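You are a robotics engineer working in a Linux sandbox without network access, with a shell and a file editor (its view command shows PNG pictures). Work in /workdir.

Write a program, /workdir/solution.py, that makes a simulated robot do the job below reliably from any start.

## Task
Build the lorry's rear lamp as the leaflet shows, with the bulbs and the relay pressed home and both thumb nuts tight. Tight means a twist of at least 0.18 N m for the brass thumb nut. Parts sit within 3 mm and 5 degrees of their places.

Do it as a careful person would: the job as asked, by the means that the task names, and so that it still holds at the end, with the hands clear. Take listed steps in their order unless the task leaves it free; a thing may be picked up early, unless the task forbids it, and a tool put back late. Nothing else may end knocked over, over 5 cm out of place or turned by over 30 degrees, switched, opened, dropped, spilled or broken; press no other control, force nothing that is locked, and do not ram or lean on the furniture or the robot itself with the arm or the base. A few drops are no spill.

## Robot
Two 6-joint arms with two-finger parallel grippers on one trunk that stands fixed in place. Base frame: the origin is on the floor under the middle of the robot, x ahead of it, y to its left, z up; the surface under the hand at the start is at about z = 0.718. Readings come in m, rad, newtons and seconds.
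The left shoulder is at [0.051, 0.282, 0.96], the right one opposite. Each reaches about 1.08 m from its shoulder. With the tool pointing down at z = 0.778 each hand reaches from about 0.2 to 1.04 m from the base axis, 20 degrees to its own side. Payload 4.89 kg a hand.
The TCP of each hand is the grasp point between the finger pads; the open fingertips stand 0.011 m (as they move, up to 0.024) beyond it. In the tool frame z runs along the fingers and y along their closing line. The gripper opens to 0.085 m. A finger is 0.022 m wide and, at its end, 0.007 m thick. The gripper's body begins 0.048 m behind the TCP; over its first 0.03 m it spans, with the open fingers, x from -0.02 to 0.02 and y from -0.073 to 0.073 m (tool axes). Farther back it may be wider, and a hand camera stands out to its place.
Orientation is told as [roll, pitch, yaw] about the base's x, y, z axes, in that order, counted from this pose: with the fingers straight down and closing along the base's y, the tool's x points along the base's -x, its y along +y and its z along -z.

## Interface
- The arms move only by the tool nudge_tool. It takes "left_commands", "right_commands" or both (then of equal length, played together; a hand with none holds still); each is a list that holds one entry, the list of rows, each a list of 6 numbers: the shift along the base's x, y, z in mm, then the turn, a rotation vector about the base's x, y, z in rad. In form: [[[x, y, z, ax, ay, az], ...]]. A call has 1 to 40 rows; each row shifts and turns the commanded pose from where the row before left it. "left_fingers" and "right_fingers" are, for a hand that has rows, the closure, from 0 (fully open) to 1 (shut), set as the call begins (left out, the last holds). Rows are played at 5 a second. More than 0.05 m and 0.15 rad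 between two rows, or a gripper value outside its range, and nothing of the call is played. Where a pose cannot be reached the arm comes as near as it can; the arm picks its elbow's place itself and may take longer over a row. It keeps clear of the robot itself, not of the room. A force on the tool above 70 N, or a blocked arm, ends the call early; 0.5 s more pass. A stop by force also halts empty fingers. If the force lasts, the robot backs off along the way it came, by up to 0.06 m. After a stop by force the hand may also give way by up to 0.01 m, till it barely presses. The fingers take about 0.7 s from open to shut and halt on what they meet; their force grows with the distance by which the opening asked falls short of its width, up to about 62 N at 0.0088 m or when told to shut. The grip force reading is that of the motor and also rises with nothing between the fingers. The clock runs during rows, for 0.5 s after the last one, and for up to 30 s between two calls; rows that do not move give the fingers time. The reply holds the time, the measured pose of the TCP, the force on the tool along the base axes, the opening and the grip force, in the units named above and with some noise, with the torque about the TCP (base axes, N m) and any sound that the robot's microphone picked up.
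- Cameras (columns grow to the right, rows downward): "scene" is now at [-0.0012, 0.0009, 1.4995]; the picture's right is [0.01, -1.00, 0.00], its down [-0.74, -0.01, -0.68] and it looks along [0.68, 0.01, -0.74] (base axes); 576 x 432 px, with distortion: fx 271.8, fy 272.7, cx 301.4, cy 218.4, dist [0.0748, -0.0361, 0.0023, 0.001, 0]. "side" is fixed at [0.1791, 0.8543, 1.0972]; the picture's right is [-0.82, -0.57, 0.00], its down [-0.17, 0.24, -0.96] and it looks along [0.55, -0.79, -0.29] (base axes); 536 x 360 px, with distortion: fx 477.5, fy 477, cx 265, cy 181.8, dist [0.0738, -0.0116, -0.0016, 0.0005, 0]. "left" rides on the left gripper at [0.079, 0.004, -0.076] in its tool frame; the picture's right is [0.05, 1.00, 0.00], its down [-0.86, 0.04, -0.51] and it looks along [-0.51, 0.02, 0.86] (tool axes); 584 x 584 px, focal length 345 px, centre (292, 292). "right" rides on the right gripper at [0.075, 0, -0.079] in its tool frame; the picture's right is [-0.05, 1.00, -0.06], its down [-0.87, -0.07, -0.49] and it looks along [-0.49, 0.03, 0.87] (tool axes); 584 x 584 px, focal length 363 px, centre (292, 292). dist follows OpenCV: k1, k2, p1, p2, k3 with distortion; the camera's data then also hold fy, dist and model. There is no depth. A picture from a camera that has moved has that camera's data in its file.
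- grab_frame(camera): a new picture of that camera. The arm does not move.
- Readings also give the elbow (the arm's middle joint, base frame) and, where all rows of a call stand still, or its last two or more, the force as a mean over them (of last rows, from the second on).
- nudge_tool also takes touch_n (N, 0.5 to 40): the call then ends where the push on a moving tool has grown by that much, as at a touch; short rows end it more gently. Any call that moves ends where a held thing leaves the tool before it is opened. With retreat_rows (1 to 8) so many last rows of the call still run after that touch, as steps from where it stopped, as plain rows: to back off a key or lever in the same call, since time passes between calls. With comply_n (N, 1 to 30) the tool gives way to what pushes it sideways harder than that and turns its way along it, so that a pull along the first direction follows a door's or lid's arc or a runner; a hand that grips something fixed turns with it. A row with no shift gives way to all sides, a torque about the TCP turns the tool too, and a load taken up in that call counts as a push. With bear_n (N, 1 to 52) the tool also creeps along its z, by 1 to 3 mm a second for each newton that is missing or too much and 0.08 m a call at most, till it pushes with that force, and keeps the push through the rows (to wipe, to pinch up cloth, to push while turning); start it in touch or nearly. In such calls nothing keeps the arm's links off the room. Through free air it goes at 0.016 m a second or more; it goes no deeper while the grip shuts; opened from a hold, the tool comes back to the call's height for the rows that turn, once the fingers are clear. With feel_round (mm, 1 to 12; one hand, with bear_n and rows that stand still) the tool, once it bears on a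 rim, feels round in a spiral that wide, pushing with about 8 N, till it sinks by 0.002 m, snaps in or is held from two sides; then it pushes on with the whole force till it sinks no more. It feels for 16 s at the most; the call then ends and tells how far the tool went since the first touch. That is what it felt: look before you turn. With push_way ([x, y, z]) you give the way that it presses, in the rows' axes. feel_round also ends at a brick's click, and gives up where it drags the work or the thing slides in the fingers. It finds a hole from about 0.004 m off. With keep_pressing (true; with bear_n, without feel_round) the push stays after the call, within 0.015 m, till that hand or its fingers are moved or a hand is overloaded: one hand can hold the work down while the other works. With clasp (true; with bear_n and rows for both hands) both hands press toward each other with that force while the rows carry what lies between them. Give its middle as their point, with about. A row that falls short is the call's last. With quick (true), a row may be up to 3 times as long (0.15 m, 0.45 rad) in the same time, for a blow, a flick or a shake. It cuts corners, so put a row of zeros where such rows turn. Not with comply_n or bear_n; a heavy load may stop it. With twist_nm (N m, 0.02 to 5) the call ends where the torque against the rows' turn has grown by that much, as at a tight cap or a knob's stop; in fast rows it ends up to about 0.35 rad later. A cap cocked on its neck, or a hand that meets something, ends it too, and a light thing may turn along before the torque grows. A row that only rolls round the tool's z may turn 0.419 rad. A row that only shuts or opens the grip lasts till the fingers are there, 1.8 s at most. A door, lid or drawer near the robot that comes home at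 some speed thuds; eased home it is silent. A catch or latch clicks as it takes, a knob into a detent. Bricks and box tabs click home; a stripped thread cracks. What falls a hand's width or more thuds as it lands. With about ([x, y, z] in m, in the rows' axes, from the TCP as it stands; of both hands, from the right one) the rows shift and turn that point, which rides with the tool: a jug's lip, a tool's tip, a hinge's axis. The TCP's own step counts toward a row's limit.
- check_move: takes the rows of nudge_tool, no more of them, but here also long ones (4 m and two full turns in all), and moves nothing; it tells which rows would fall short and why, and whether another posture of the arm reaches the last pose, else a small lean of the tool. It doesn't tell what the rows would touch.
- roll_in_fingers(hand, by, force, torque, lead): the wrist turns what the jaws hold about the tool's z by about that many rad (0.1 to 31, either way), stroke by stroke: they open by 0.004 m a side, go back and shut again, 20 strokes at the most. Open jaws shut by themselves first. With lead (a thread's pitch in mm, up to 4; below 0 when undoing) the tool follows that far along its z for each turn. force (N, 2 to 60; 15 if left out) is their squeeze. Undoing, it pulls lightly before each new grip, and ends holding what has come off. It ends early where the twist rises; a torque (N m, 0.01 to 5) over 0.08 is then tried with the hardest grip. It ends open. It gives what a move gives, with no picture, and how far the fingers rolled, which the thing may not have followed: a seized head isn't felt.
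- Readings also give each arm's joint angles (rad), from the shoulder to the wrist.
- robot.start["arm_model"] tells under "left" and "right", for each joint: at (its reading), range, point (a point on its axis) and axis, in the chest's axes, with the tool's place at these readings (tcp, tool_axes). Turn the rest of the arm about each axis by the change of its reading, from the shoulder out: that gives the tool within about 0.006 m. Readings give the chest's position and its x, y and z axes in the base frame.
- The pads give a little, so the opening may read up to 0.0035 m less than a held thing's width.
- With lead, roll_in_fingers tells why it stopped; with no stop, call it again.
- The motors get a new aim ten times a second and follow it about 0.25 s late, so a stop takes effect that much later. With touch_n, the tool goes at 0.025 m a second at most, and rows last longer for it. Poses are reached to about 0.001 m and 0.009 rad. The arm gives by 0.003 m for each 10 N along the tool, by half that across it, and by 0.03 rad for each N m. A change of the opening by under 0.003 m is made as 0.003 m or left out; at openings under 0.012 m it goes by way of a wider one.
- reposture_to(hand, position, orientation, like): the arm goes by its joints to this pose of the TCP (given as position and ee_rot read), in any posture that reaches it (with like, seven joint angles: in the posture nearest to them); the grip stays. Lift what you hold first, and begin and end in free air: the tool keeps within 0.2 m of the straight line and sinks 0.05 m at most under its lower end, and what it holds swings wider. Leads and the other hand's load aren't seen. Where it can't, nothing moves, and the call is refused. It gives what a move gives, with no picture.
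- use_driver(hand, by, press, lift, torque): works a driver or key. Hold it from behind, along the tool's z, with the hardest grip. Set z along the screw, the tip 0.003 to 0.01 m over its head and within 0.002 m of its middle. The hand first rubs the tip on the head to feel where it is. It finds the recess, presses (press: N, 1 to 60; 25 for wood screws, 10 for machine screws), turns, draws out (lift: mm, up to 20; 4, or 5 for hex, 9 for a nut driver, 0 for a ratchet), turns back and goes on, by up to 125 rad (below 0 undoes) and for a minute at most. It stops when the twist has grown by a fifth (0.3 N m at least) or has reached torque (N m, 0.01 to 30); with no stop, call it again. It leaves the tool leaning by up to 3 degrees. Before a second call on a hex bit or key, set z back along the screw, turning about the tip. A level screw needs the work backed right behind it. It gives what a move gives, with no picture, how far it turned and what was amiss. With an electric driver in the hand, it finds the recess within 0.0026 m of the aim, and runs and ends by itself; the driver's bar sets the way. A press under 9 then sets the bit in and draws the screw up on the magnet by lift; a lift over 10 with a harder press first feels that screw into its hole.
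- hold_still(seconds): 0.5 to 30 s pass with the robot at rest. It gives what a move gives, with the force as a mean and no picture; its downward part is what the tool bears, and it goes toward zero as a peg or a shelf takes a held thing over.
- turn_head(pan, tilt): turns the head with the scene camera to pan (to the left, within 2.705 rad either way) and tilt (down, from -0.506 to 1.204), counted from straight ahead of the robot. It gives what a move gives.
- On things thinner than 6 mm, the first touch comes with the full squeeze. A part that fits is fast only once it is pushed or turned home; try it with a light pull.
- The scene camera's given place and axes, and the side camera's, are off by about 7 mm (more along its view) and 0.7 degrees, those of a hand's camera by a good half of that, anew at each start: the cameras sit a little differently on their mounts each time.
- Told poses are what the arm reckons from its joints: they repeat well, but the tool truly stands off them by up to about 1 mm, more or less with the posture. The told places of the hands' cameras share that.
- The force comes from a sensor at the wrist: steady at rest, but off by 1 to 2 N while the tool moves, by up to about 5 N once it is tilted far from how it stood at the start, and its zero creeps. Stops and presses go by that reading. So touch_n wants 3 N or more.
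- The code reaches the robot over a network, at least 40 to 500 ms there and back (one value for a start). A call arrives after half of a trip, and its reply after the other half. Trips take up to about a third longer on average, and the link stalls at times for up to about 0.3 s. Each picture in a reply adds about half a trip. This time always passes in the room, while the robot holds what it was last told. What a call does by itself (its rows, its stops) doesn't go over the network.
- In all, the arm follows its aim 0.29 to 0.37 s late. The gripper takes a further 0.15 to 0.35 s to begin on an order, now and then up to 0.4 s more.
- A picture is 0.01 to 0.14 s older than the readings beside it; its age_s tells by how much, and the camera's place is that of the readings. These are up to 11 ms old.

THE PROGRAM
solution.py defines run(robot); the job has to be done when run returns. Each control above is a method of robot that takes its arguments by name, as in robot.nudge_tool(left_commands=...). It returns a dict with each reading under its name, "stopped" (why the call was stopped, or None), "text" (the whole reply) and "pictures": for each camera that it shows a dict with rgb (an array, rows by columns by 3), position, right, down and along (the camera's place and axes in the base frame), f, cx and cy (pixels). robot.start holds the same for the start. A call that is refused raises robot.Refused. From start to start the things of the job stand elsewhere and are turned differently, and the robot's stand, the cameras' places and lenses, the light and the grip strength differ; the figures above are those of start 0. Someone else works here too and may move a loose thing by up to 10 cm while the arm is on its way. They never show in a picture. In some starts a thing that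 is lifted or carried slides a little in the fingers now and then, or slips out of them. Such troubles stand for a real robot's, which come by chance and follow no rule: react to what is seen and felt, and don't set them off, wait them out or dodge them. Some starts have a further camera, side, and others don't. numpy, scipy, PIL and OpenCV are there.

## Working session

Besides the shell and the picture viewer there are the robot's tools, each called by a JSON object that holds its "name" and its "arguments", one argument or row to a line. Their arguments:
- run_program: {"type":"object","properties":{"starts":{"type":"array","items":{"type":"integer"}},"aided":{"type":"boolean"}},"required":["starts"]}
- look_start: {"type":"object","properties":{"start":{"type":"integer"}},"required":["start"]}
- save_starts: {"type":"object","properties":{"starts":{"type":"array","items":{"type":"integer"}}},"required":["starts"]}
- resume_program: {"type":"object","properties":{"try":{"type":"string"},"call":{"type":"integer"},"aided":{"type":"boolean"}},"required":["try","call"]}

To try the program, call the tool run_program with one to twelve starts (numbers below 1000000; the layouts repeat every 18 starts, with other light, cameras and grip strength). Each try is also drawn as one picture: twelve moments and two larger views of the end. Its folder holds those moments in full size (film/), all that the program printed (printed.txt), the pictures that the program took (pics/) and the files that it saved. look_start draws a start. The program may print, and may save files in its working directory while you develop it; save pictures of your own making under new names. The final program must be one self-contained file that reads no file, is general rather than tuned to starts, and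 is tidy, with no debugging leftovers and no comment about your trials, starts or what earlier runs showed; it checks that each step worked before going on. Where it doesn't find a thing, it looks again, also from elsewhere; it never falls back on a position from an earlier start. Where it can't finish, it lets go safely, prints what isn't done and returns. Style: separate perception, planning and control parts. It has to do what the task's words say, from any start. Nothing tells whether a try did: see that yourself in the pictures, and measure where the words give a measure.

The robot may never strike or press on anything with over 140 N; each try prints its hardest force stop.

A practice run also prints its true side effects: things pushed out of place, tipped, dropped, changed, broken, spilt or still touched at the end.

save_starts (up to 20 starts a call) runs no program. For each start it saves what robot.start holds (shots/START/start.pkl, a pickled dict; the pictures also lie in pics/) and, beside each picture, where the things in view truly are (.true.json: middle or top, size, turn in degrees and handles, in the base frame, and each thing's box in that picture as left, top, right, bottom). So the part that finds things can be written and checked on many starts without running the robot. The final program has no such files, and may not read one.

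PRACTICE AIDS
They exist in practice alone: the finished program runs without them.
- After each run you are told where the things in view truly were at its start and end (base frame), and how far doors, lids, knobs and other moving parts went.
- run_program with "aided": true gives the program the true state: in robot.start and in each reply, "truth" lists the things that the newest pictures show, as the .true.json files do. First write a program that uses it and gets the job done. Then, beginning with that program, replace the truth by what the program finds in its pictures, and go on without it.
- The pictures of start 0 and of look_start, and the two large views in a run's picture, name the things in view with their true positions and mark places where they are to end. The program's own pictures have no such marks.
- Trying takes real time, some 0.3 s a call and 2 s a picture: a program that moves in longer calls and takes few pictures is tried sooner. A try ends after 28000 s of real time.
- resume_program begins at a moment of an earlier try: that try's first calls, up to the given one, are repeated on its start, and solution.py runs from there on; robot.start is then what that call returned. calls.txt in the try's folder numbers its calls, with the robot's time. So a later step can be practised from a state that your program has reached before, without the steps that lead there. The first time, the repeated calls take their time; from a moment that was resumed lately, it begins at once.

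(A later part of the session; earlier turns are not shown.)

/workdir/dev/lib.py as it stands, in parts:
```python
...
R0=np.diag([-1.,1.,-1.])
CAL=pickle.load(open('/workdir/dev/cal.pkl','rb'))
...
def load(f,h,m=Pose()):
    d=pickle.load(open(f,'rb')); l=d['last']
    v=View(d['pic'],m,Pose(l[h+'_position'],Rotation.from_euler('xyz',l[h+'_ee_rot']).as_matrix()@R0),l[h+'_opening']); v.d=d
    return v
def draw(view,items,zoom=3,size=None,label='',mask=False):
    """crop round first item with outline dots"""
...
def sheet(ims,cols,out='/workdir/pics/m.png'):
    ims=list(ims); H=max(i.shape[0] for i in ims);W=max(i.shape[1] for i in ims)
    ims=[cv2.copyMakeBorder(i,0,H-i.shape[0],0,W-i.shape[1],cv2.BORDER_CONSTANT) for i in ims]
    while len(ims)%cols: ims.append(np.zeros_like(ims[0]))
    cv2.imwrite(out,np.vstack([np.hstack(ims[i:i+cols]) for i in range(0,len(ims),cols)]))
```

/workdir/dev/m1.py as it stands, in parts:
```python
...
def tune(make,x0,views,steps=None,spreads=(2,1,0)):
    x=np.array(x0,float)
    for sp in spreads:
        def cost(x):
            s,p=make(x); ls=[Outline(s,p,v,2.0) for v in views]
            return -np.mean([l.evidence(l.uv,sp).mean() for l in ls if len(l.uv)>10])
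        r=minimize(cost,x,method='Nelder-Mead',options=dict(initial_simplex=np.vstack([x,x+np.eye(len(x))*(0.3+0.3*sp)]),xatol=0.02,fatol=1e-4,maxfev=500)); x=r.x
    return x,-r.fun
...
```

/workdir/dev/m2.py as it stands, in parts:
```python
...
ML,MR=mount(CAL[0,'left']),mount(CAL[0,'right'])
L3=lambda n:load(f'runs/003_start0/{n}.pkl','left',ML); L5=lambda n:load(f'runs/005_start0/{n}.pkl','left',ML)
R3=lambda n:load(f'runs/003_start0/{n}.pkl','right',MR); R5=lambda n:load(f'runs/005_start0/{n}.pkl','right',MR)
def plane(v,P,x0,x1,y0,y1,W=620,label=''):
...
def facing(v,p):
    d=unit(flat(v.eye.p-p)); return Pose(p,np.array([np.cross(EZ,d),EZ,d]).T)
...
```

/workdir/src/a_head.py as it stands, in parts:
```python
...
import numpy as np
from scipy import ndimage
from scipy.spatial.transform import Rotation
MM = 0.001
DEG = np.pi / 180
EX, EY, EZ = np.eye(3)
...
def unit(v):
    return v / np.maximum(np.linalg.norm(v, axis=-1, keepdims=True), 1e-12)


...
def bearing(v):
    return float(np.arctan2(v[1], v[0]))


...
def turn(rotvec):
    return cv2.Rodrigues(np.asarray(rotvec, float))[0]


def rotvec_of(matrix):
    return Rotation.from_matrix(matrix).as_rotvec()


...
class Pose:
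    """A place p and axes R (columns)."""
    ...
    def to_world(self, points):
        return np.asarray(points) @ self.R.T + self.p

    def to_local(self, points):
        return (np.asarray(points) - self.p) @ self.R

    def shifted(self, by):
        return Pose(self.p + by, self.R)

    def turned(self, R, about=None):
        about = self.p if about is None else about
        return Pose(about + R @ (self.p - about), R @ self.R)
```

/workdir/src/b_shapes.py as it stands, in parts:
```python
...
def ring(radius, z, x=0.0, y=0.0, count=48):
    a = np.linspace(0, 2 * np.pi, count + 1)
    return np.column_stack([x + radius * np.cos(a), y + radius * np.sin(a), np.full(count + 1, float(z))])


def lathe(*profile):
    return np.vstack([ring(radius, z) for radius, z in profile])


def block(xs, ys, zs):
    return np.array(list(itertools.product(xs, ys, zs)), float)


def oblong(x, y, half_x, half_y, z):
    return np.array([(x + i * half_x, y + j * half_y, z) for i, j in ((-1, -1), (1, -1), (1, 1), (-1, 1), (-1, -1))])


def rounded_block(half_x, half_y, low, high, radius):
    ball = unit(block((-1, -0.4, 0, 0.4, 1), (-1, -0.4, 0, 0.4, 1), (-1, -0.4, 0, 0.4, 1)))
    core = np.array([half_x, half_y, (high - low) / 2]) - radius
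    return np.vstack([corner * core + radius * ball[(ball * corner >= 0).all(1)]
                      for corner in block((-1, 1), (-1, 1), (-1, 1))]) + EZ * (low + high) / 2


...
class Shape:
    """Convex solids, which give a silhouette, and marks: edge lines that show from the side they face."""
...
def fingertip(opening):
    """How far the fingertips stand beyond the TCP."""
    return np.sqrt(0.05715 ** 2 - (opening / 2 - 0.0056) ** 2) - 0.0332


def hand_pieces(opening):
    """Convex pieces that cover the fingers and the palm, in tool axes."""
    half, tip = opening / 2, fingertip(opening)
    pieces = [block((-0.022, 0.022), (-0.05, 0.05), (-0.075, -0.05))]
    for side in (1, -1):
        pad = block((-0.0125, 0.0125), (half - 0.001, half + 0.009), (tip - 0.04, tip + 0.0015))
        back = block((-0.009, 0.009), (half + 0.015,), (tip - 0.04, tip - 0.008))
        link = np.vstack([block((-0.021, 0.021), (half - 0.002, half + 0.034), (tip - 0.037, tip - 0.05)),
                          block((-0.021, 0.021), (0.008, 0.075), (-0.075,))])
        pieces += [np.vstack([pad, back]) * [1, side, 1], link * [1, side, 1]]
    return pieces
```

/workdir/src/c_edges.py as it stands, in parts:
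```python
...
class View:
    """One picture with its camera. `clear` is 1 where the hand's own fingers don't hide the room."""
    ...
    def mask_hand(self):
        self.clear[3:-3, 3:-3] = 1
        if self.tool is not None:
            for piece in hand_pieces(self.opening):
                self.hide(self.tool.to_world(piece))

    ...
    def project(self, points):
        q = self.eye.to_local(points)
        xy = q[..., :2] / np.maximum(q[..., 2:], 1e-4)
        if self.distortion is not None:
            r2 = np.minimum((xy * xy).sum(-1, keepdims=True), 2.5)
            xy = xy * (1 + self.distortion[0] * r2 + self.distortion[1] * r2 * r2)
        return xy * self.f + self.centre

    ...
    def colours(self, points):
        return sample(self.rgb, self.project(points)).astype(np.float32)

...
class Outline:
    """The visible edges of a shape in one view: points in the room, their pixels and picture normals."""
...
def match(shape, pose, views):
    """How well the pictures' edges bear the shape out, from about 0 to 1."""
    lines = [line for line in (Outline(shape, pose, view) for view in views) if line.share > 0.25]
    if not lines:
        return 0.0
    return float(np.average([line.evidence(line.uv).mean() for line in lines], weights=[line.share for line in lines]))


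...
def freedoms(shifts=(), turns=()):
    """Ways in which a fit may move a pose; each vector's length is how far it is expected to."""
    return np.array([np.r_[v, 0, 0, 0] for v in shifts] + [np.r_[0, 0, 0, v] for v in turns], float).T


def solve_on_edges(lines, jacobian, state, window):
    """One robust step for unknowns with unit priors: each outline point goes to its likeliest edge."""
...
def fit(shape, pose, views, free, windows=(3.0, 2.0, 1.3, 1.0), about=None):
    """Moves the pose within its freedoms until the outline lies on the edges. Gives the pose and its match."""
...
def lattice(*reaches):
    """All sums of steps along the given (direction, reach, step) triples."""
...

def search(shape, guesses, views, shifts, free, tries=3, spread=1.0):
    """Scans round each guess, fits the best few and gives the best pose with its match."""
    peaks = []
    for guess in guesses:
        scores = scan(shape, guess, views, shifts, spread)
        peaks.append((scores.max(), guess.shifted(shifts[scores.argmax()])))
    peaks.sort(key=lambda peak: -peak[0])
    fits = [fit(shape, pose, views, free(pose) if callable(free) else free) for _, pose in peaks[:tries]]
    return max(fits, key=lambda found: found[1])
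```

View /workdir/pics/m.png

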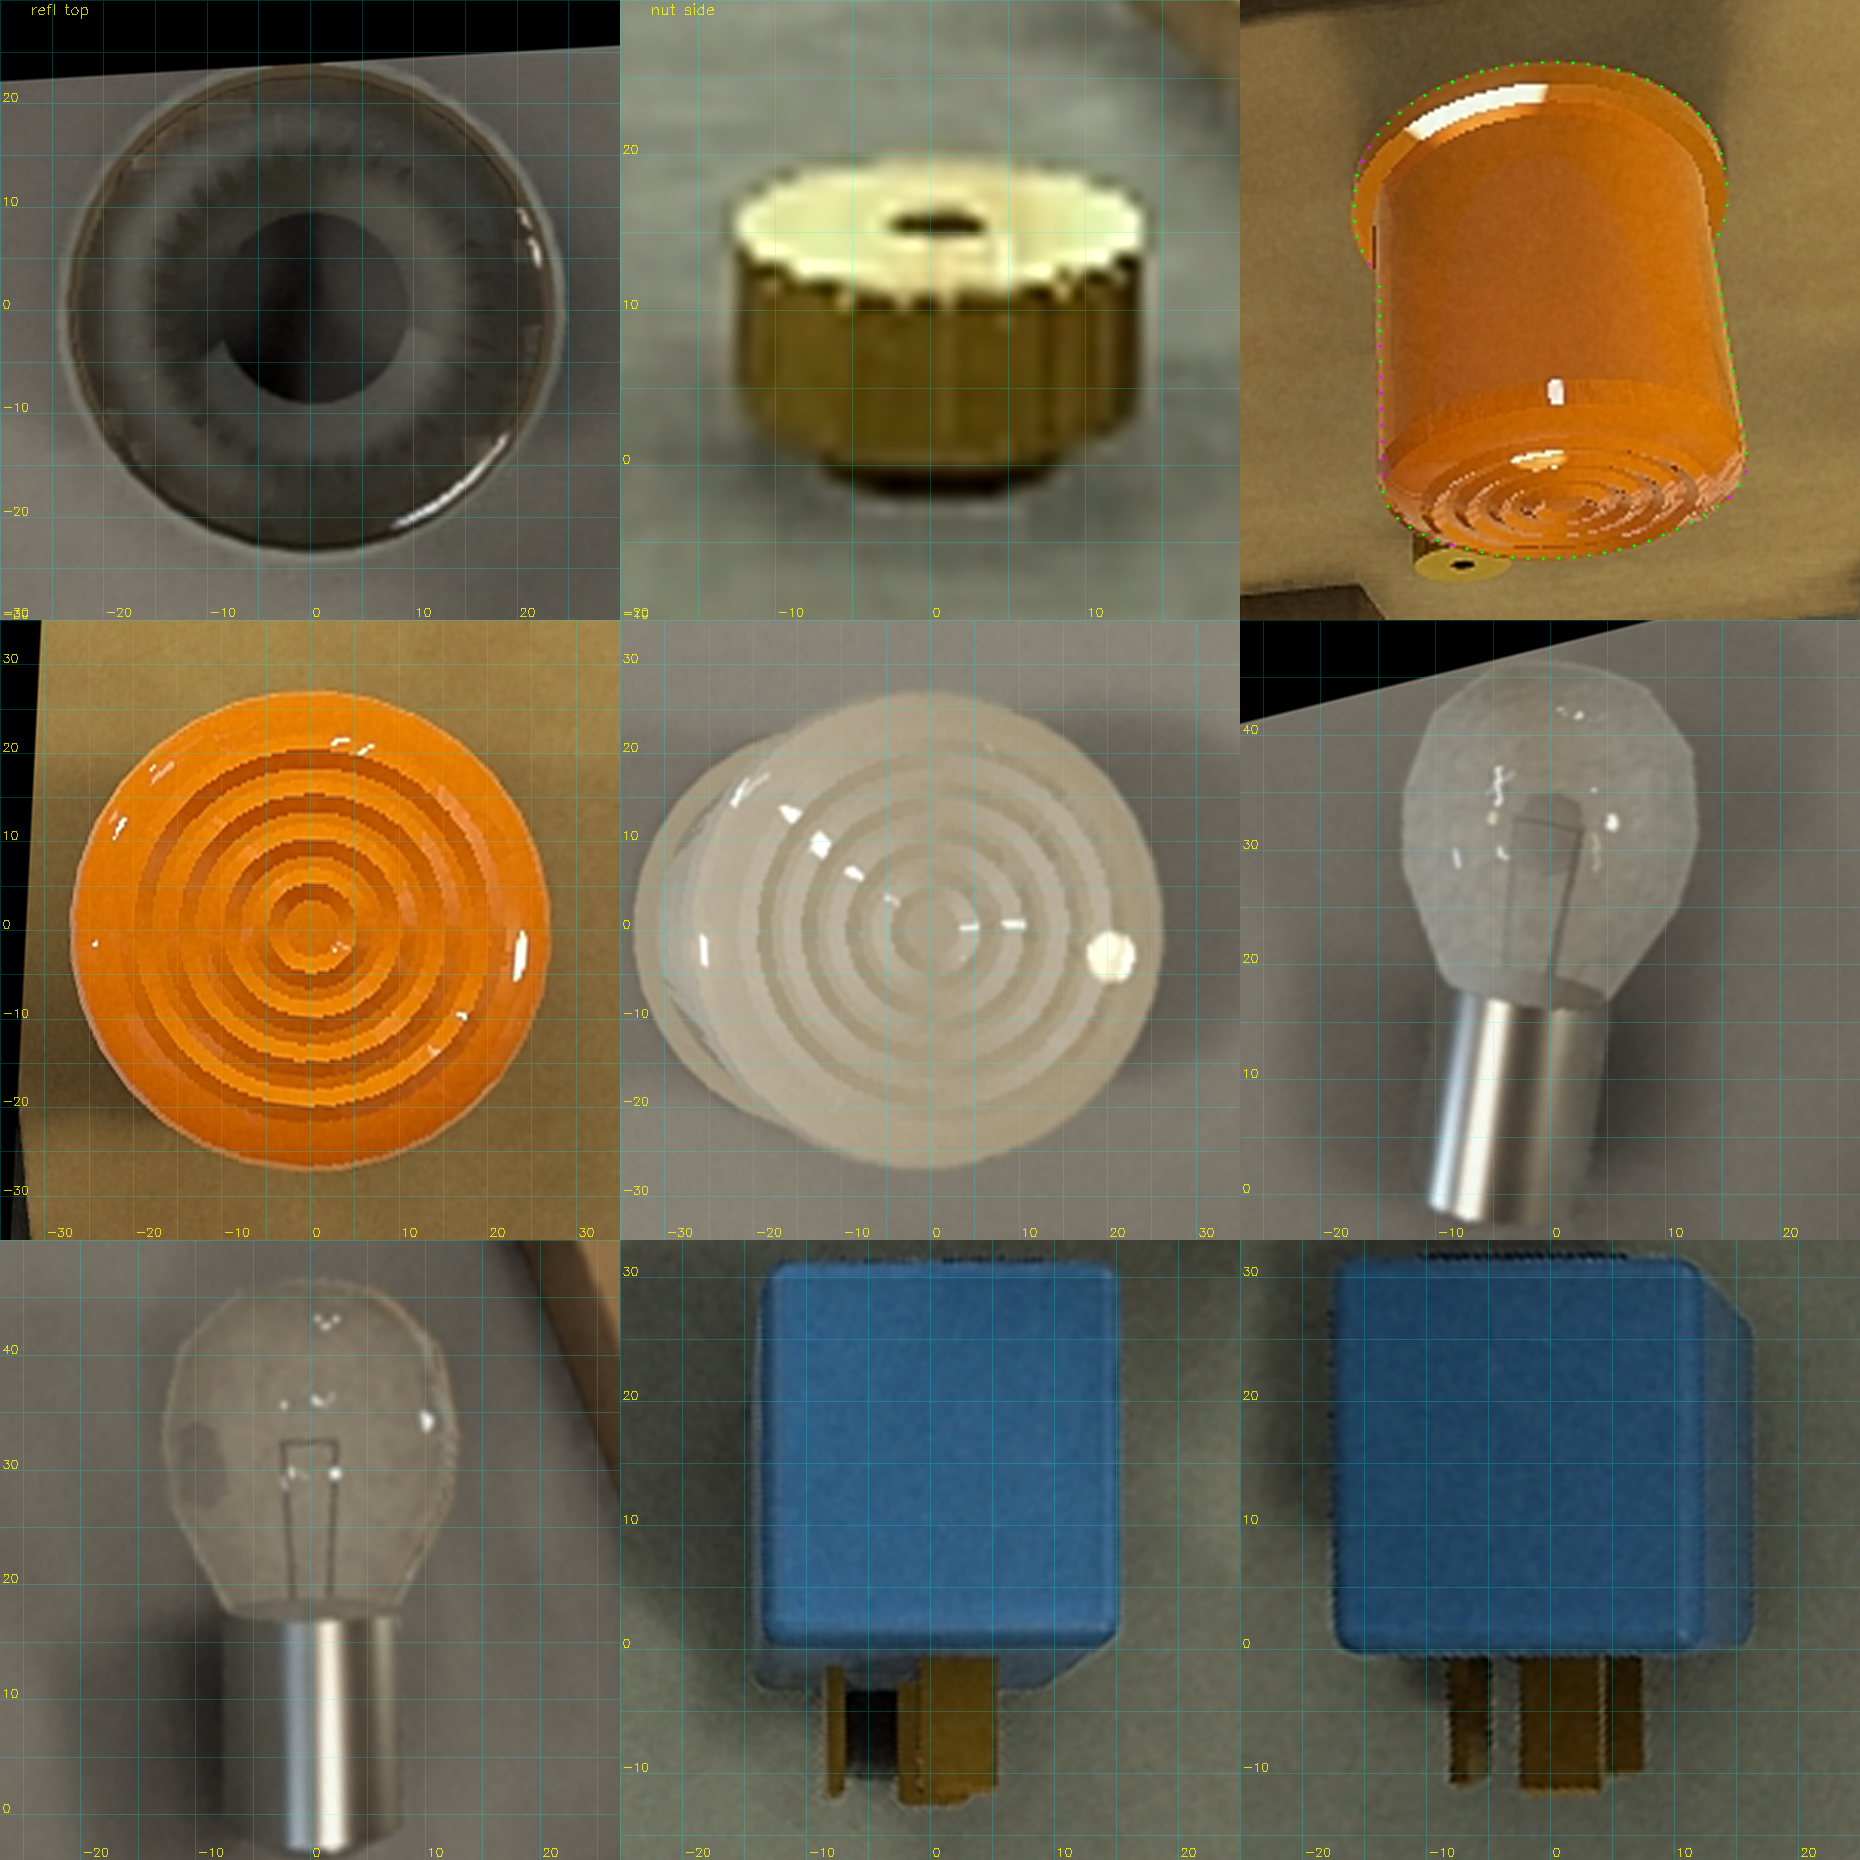

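```bash
cd /workdir
cat > dev/m3.py <<'E'
__name__='x'
sys_argv=None
import sys; sys.argv=sys.argv[:1]
exec(open('/workdir/dev/m2.py').read())
vs=[load(f'runs/004_start0/cal_right{i}.pkl','right',MR) for i in range(10)]
vl=[load(f'runs/004_start0/cal_left{i}.pkl','left',ML) for i in range(10)]
def hs(x): return Shape(k,[rounded_block(165,66,-x[0],0,x[1])],[(ring(8.25,19,X,24),EZ) for X in (-80,0,80)]+[(oblong(40,-42,18,18,8),EZ)])
H0=Pose((0.7372,0.0053,0.7418),turn(EZ*-85*DEG))
F=freedoms(3*MM*np.eye(3),[.02*EZ])
H,s=fit(hs([14,2]),H0,vs,F); print(H.p*1000,s)
print(tune(lambda x:(Shape(k,[rounded_block(x[3],x[4],-x[0],x[2],x[1])]),H),[14,2,0,165,66],vs+[R5('s_rs')],spreads=(0.7,0)))
HL,s=fit(hs([14,2]),H0,vl,F); print(HL.p*1000,s)
ims=[]
v=L5('s_stud'); ims.append(plane(v,facing(v,HL.to_world(np.array([-146.5,24,0])*k)),-20,20,-7,33))
v=L5('s_sock'); ims.append(plane(v,facing(v,HL.to_world(np.array([-80,24,0])*k)),-20,20,-10,30))
v=L5('t_sock'); ims.append(plane(v,HL.shifted(EZ*19*k),-95,-65,9,39))
v=L5('t_rack'); ims.append(plane(v,HL.shifted(EZ*1*k),-340,-180,-30,130))
v=R5('t_poc'); ims.append(plane(v,H.shifted(EZ*0*k),280,400,90,210))
v=L3('bezL'); ims.append(plane(v,Pose((0.885,0.019,0.7455),H.R),-170,-20,-75,75))
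sheet(ims,3)
def board(x): return Shape(k,[block((x[0],x[1]),(x[2],x[3]),(x[4],x[5]))])
import json
st=pickle.load(open('shots/0/start.pkl','rb'))
v0=[View(st['pictures'][h],m,Pose(st[h+'_position'],R0),0.085) for h,m in (('left',ML),('right',MR))]
print(tune(lambda x:(board(x),H),[-390,390,-96,204,-24,-15],v0+[R5('t_poc'),R3('rel0'),R3('rel3'),R3('al'),R5('s_al'),R5('s_wl'),L5('s_nut'),L5('s_refl2')]+vs[:5]))
print(tune(lambda x:(Shape(k,[],[(ring(x[3],x[2],x[0],x[1]+i*x[4]),EZ) for i in (-1,0,1)]+[(oblong(x[0],x[1],x[5],x[6],x[2]),EZ)]),HL),[-255,40,1,8.5,60,16,80],[L5('t_rack'),L3('bulb'),v0[0]],spreads=(6,3,1,0)))
def bez(x):
    return Shape(k,[],[(ring(r,10,X),EZ) for X in (-80,0,80) for r in x[:2]]+[(ring(x[2],10,sg*x[3]),EZ) for sg in (1,-1)]+[(np.array([[120,-x[5],10],[x[4],-x[5],10],[x[4],x[5],10],[120,x[5],10]])*[sg,1,1],EZ) for sg in (1,-1)])
B=Pose((0.885,0.019,0.736),H.R); bv=[L3('bez'),L3('bezL'),L5('s_bez'),L3('bezR')]
B,s=fit(bez([28.5,36,4,146.5,160,15]),B,bv,F); print(B.p*1000,s)
print(tune(lambda x:(bez(x),B),[28.5,36,4,146.5,160,15],bv,spreads=(1,0)))
E
time python3 dev/m3.py
```

```text
[737.23   5.18 741.81] 0.7322855493430862
(array([ 14.91,   2.56,   0.34, 165.05,  66.02]), np.float64(0.7535399794578552))
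[737.21   5.82 740.86] 0.7665811094424256
(array([-391.31,  389.88,  -95.84,  204.45,  -23.88,  -16.36]), np.float64(0.6229965090751648))
(array([-250.17,   24.91,   -3.12,   -0.  ,   77.87,   16.9 ,   77.29]), np.float64(0.6793316006660461))
[884.41  19.19 736.08] 0.3233570111633989
(array([ 28.86,  34.11,   5.2 , 147.07, 159.6 ,  14.22]), np.float64(0.4071101248264313))
real	0m8.152s
user	0m8.048s
sys	0m0.288s
```

View /workdir/pics/m.png

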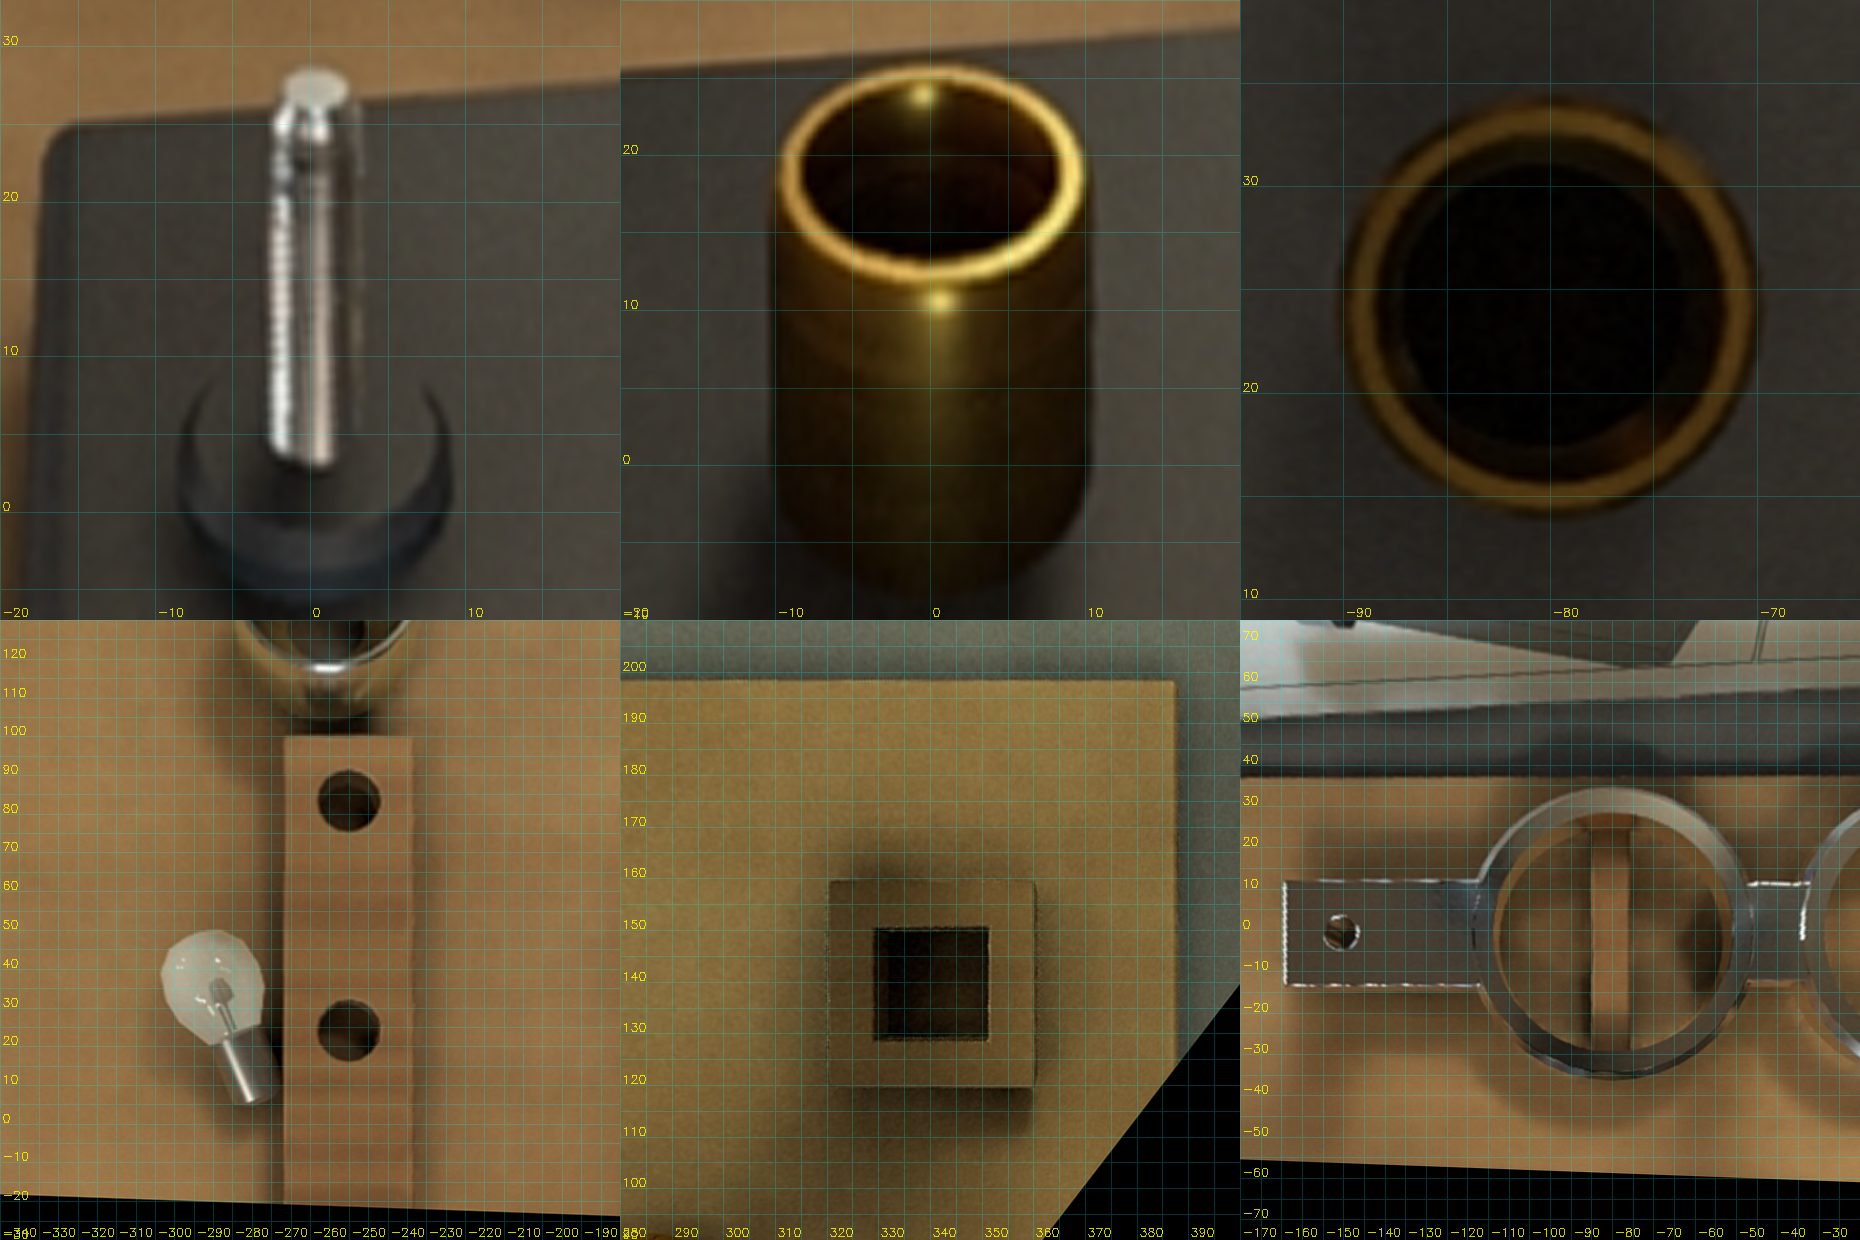

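```bash
cd /workdir; python3 - <<'E'
s=open('src/b_shapes.py').read()
s=s[:s.index("def hand_pieces")]+'''def finger_sections(opening):
    """Cross-sections of one finger from its tip to the palm: z, half width, inner y, outer y in tool axes."""
    half, tip = opening / 2, fingertip(opening)
    drawn = MM * np.array([(0, 11, 0, 7.5), (-8, 11, 0, 11), (-37, 11, 0, 14), (-39, 19.5, 0, 16), (-46, 19.5, -2, 32)])
    return np.vstack([drawn + [tip, 0, half, half], (-0.085, 0.0195, 0.008, 0.052 + half / 2)])


def hand_pieces(opening, margin=0.0012):
    """Convex pieces that cover the fingers and the palm, in tool axes."""
    slices = [block((-x - margin, x + margin), (inner - margin, outer + margin), (z + margin,))
              for z, x, inner, outer in finger_sections(opening)]
    fingers = [np.vstack(pair) * [1, side, 1] for pair in zip(slices, slices[1:]) for side in (1, -1)]
    return fingers + [block((-0.022, 0.022), (-0.05, 0.05), (-0.085, -0.055))]


SOCKETS = [(-80, 24), (0, 24), (80, 24)]
STUDS = [(-146.5, 24), (146.5, 24)]
RELAY_SOCKET = (40, -42)
RACK_HOLES = [(-250, -35), (-250, 24), (-250, 83)]
POCKET = (340, 140)
BOARD = ((-390, 390), (-96, 204), (-24, -15))
RACK = ((-266.5, -233.5), (-52, 100), (-15, 1))
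POCKET_BLOCK = ((320, 360), (120, 160), (-15, 0))
PLATE = ((-165, 165), (-66, 66), (-15, 0))
SOCKET_TOP, STUD_TOP, RELAY_SEAT, BEZEL_SEAT, NUT_SEAT = 19, 27, 8, 4, 14
GLOBE = 34
BLADES = 11


class Kit:
    """The shapes of the kit at one scale. A part's origin is the middle of its foot, and z is its axis.

    The housing's origin is the middle of its plate's top, with x to the right and y away from the robot;
    the board, the bulb rack and the relay's pocket are fixed to it.
    """

    def __init__(self, scale):
        self.scale = scale
        self.mm = size = scale * MM
        self.housing = Shape(size, [rounded_block(165, 66, -15, 0.2, 2.4)],
                             [(ring(8.25, SOCKET_TOP, *at), EZ) for at in SOCKETS]
                             + [(oblong(*RELAY_SOCKET, 18, 18, RELAY_SEAT), EZ)])
        self.reflector = Shape(size, [lathe((24.8, 0), (24.8, 25.3), (24.3, 26))],
                               [(ring(23.4, 26), EZ), (ring(10.65, 1), 0.135 * EZ)], (0, 0, 20))
        self.lens = Shape(size, [lathe((31.4, 0), (31.4, 4)), lathe((27.5, 4), (27.5, 52), (21.5, 55.6))],
                          [(ring(radius, 56), 0.2 * EZ) for radius in (10.5, 15.5, 20.5)], (0, 0, 40))
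        self.nut = Shape(size, [lathe((12.95, 5), (12.95, 15))], [(ring(12.8, 15), EZ), (ring(3.2, 15.2), EZ)],
                         (0, 0, 12))
        self.globe = Shape(size, [lathe((7.6, 19), (11.6, 26.5), (13, 34), (11.6, 41), (7.2, 45.7), (1, 47.3))],
                           middle=(0, 0, GLOBE))
        self.bulb = Shape(size, [self.globe.solids[0] / size, lathe((6.5, 0), (7.6, 1.2), (7.6, 19.5))],
                          middle=(0, 0, GLOBE))
        cube = rounded_block(14, 14, 0, 30, 2)
        blades = [block((x - dx, x + dx), (y - dy, y + dy), (-BLADES, 0))
                  for x, y, dx, dy in ((-7.5, 2, 0.5, 3.15), (7.5, 2, 0.5, 3.15), (0, -7.5, 3.15, 0.5))]
        self.cube = Shape(size, [cube], middle=(0, 0, 15))
        self.relay = Shape(size, [cube] + blades, middle=(0, 0, 15))
        tab = np.array([(114, -13.5, 10), (160, -13.5, 10), (160, 13.5, 10), (114, 13.5, 10)])
        lines = [ring(radius, 10, x) for x, _ in SOCKETS for radius in (28.8, 34.2)]
        lines += [ring(4.4, 10, x) for x, _ in STUDS] + [tab, tab * [-1, 1, 1]]
        self.bezel = Shape(size, [], [(line, EZ) for line in lines], (0, 0, 5))
'''
open('src/b_shapes.py','w').write(s)
E
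cat > src/d_site.py <<'E'


# ======================================================================================
# Perception: the housing, and the hand cameras' true mounts
# ======================================================================================

def floor_grid(frame, xs, ys, step):
    """Points of a level grid in a frame, as an image with the frame's y along its rows."""
    x, y = np.meshgrid(np.arange(*xs, step), np.arange(*ys, step))
    return frame.to_world(np.stack([x, y, np.zeros_like(x)], -1))


def spot_housing(view, height):
    """The dark housing on its wooden board in a wide picture: a rough pose and how well it matches."""
    step, best = 0.004, (None, -1.0)
    local = floor_grid(Pose(), (-0.42, 0.42), (-0.14, 0.2), step) / (0.97 * MM)

    def within(box):
        return ((local[..., :2] > [box[0][0], box[1][0]]) & (local[..., :2] < [box[0][1], box[1][1]])).all(-1)

    pattern = np.dstack([within(BOARD) & ~within(PLATE), ~within(PLATE)]).astype(np.float32)
    for yaw in np.arange(-120, -59, 1.5) * DEG:
        frame = Pose((0.7, 0, height), turn(EZ * yaw))
        grid = floor_grid(frame, (-0.8, 0.8), (-0.45, 0.5), step)
        red, green, blue = np.moveaxis(np.log(view.colours(grid) + 25), 2, 0)
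        warm = np.clip(2 * (red - blue - np.median(red - blue)), 0, 1)
        light = np.clip(1 + 2 * (green - np.median(green)), 0, 1)
        scores = cv2.matchTemplate(np.dstack([warm, light]), pattern, cv2.TM_CCOEFF_NORMED)
        _, score, _, (column, row) = cv2.minMaxLoc(scores)
        if score > best[1]:
            best = Pose(grid[row, column] + frame.R @ [0.42, 0.14, 0], frame.R), score
    return best


def housing_in(view, kit, guess, reach):
    """The housing as one picture alone shows it."""
    ray = unit(guess.p - view.eye.p)
    guesses = [guess.turned(turn(EZ * yaw * DEG)).shifted(ray * depth * MM)
               for yaw in (-3, -1.5, 0, 1.5, 3) for depth in range(-30, 31, 6)]
    shifts = lattice((guess.x, reach, 2.5 * MM), (guess.y, reach, 2.5 * MM))
    pose, _ = search(kit.housing, guesses, [view], shifts, freedoms(0.02 * np.eye(3), 0.03 * np.eye(3)),
                     spread=2.5, spacing=12)
    return fit(kit.housing, pose, [view], freedoms(0.02 * np.eye(3), 0.03 * np.eye(3)))


def calibrate(views, guess):
    """Finds the one camera mount, housing pose and kit scale that explain all pictures of the housing.

    Gives the mount's error, the pose, the scale and each picture's match.
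    """
    kit = Kit(0.97)
    sigma = np.r_[[0.01] * 3, [0.02] * 3, [0.1] * 3, 0.2, 0.1]

    def unpack(state):
        v = state * sigma
        return Pose(v[:3], turn(v[3:6])), guess.turned(turn(EZ * v[9])).shifted(v[6:9]), kit.scale * (1 + v[10])

    def misses(state, lines, drawn):
        mount, pose, scale = unpack(state)
        for view in views:
            view.eye = view.told @ mount
        return np.concatenate([((line.view.project(pose.to_world(points * scale)) - line.uv) * line.normal).sum(1)
                               for line, points in zip(lines, drawn)])

    alone = [(view, *housing_in(view, kit, guess, 0.04)) for view in views]
    alone = [(Outline(kit.housing, pose, view, 10), pose) for view, pose, score in alone if score > 0.4]
    if len(alone) < 4:
        return Pose(), guess, kit.scale, np.zeros(len(views))
    drawn = [pose.to_local(line.points) / kit.scale for line, pose in alone]
    state = np.zeros(len(sigma))
    for loss in ("soft_l1", "cauchy"):
        state = optimize.least_squares(misses, state, args=([line for line, _ in alone], drawn), loss=loss).x
    for window in (3.0, 2.0, 1.3, 1.0, None):
        mount, pose, scale = unpack(state)
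        shape = Kit(scale).housing
        for view in views:
            view.eye = view.told @ mount
            view.mask_hand()
        if window:
            lines = [Outline(shape, pose, view) for view in views]
            drawn = [pose.to_local(line.points) / scale for line in lines]
            jacobian = np.column_stack([misses(state + 1e-4 * way, lines, drawn) / 1e-4 for way in np.eye(len(state))])
            state = state + solve_on_edges(lines, jacobian, state, window)
    return mount, pose, scale, np.array([match(shape, pose, [view]) for view in views])
E
sed -i 's/^from scipy import ndimage/from scipy import ndimage, optimize/' src/a_head.py
sed -i 's/free, tries=3, spread=1.0):/free, tries=3, spread=1.0, spacing=5.0):/; s/scores = scan(shape, guess, views, shifts, spread)/scores = scan(shape, guess, views, shifts, spread, spacing)/' src/c_edges.py
cat > dev/t1.py <<'E'
exec(open('/workdir/dev/lib.py').read())
import json,time
G={}
for s in range(18):
    st=pickle.load(open(f'shots/{s}/start.pkl','rb')); H=[t for t in json.load(open(f'shots/{s}/pics/000_scene.true.json'))['things'] if 'housing' in t['name']][0]
    t=time.time(); P,sc=spot_housing(View(st['pictures']['scene']),0.74); G[s]=P,H
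    print(s,((P.p-H['centre'])[:2]*1000).round(),round(bearing(P.x)/DEG-H['yaw'],1),round(sc,2),end=' | ')
print(time.time()-t)
for s in (0,7,9,12):
    for h in ('left','right'):
      for use in (range(10),(0,2,3,4,6,7,8)):
        vs=[load(f'runs/004_start{s}/cal_{h}{i}.pkl',h) for i in use]; t=time.time()
        m,P,sc,q=calibrate(vs,G[s][0]); H=G[s][1]
        A=R0.T@vs[0].told.R
        print(s,h,'d_tool',A@(m.p*1000-CAL[s,h][:3]),rotvec_of(m.R)*1000-CAL[s,h][3:6],P.p*1000,round(bearing(P.x)/DEG,2),round(sc,4),round(H['size'][0]/.33,4),q.min().round(2),round(time.time()-t,1))
E
python3 dev/t1.py
```

```text
0 [-10. -15.] 1.0 0.66 | 1 [11.  4.] 0.0 0.76 | 2 [-11.   4.] 1.5 0.71 | 3 [-18.   4.] 0.0 0.77 | 4 [-12.   5.] 0.5 0.71 | 5 [-24.   1.] 0.5 0.74 | 6 [-17. -20.] -0.5 0.75 | 7 [ 7. 13.] 0.5 0.7 | 8 [-30. -12.] -0.5 0.62 | 9 [-7. 10.] 0.5 0.68 | 10 [-2. -9.] 0.0 0.7 | 11 [-22. -17.] 1.5 0.61 | 12 [4. 6.] 0.5 0.7 | 13 [-28.  -3.] 0.0 0.75 | 14 [-1.  1.] 1.5 0.72 | 15 [-26.   0.] -0.5 0.64 | 16 [-42.  -4.] -1.5 0.72 | 17 [-5. 11.] 0.0 0.7 | 0.5398862361907959
0 left d_tool [ 0.62 -0.14 -0.09] [-2.53 -0.16  1.96] [737.13   5.84 741.38] -84.99 0.9474 0.9485 0.71 3.7
0 left d_tool [ 0.47 -0.19  0.37] [-2.16  0.31  1.09] [737.19   5.91 741.08] -84.93 0.9463 0.9485 0.74 2.5
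0 right d_tool [-0.01 -0.1   0.22] [-0.25  0.53 -0.33] [737.24   5.17 741.87] -85.02 0.948 0.9485 0.7 4.5
0 right d_tool [-0.07 -0.13  0.33] [ 0.02  0.98 -1.14] [737.21   5.2  741.76] -84.97 0.9479 0.9485 0.7 2.8
7 left d_tool [ 0.07 -0.26 -0.04] [-0.08  0.65  0.36] [690.88  -1.32 741.31] -91.94 0.986 0.9879 0.69 4.3
7 left d_tool [ 0.22 -0.05  0.25] [-0.67  0.1  -0.1 ] [690.99  -1.32 741.01] -91.92 0.9866 0.9879 0.7 2.7
7 right d_tool [ 0.01 -0.13  0.05] [-0.05  0.84 -0.52] [691.09  -1.09 741.39] -91.77 0.9844 0.9879 0.69 4.6
7 right d_tool [-0.02 -0.14  0.35] [-0.23  0.99 -0.39] [691.1   -1.16 741.44] -91.77 0.9831 0.9879 0.69 3.0
9 left d_tool [ 0.01 -0.    0.5 ] [-0.09  0.04 -0.37] [692.6   85.59 740.11] -82.99 0.9877 0.9909 0.71 4.1
9 left d_tool [0.13 0.36 0.28] [-0.08 -1.36  0.32] [692.66  85.52 739.79] -83.06 0.99 0.9909 0.71 2.5
9 right d_tool [ 0.31 -0.2  -0.15] [-1.38  1.09 -0.64] [692.75  85.27 742.88] -82.95 0.9886 0.9909 0.5 4.5
9 right d_tool [0.68 0.17 0.63] [-2.79 -0.65  1.14] [692.89  85.08 742.3 ] -83.09 0.9883 0.9909 0.6 2.8
12 left d_tool [ 0.15 -0.07  0.06] [-0.57 -0.25  1.95] [709.09 -33.17 736.43] -91.98 0.9497 0.9515 0.67 4.6
12 left d_tool [ 0.47 -0.19  0.43] [-1.64  0.84 -0.07] [709.17 -33.16 736.27] -91.85 0.9494 0.9515 0.72 3.0
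12 right d_tool [ 0.01 -0.2  -0.18] [0.28 0.82 0.18] [708.01 -33.76 736.47] -91.83 0.9511 0.9515 0.73 4.5
12 right d_tool [ 0.01  0.04 -0.03] [-0.06 -0.16  0.83] [707.97 -33.87 736.7 ] -91.89 0.9496 0.9515 0.71 2.8
```

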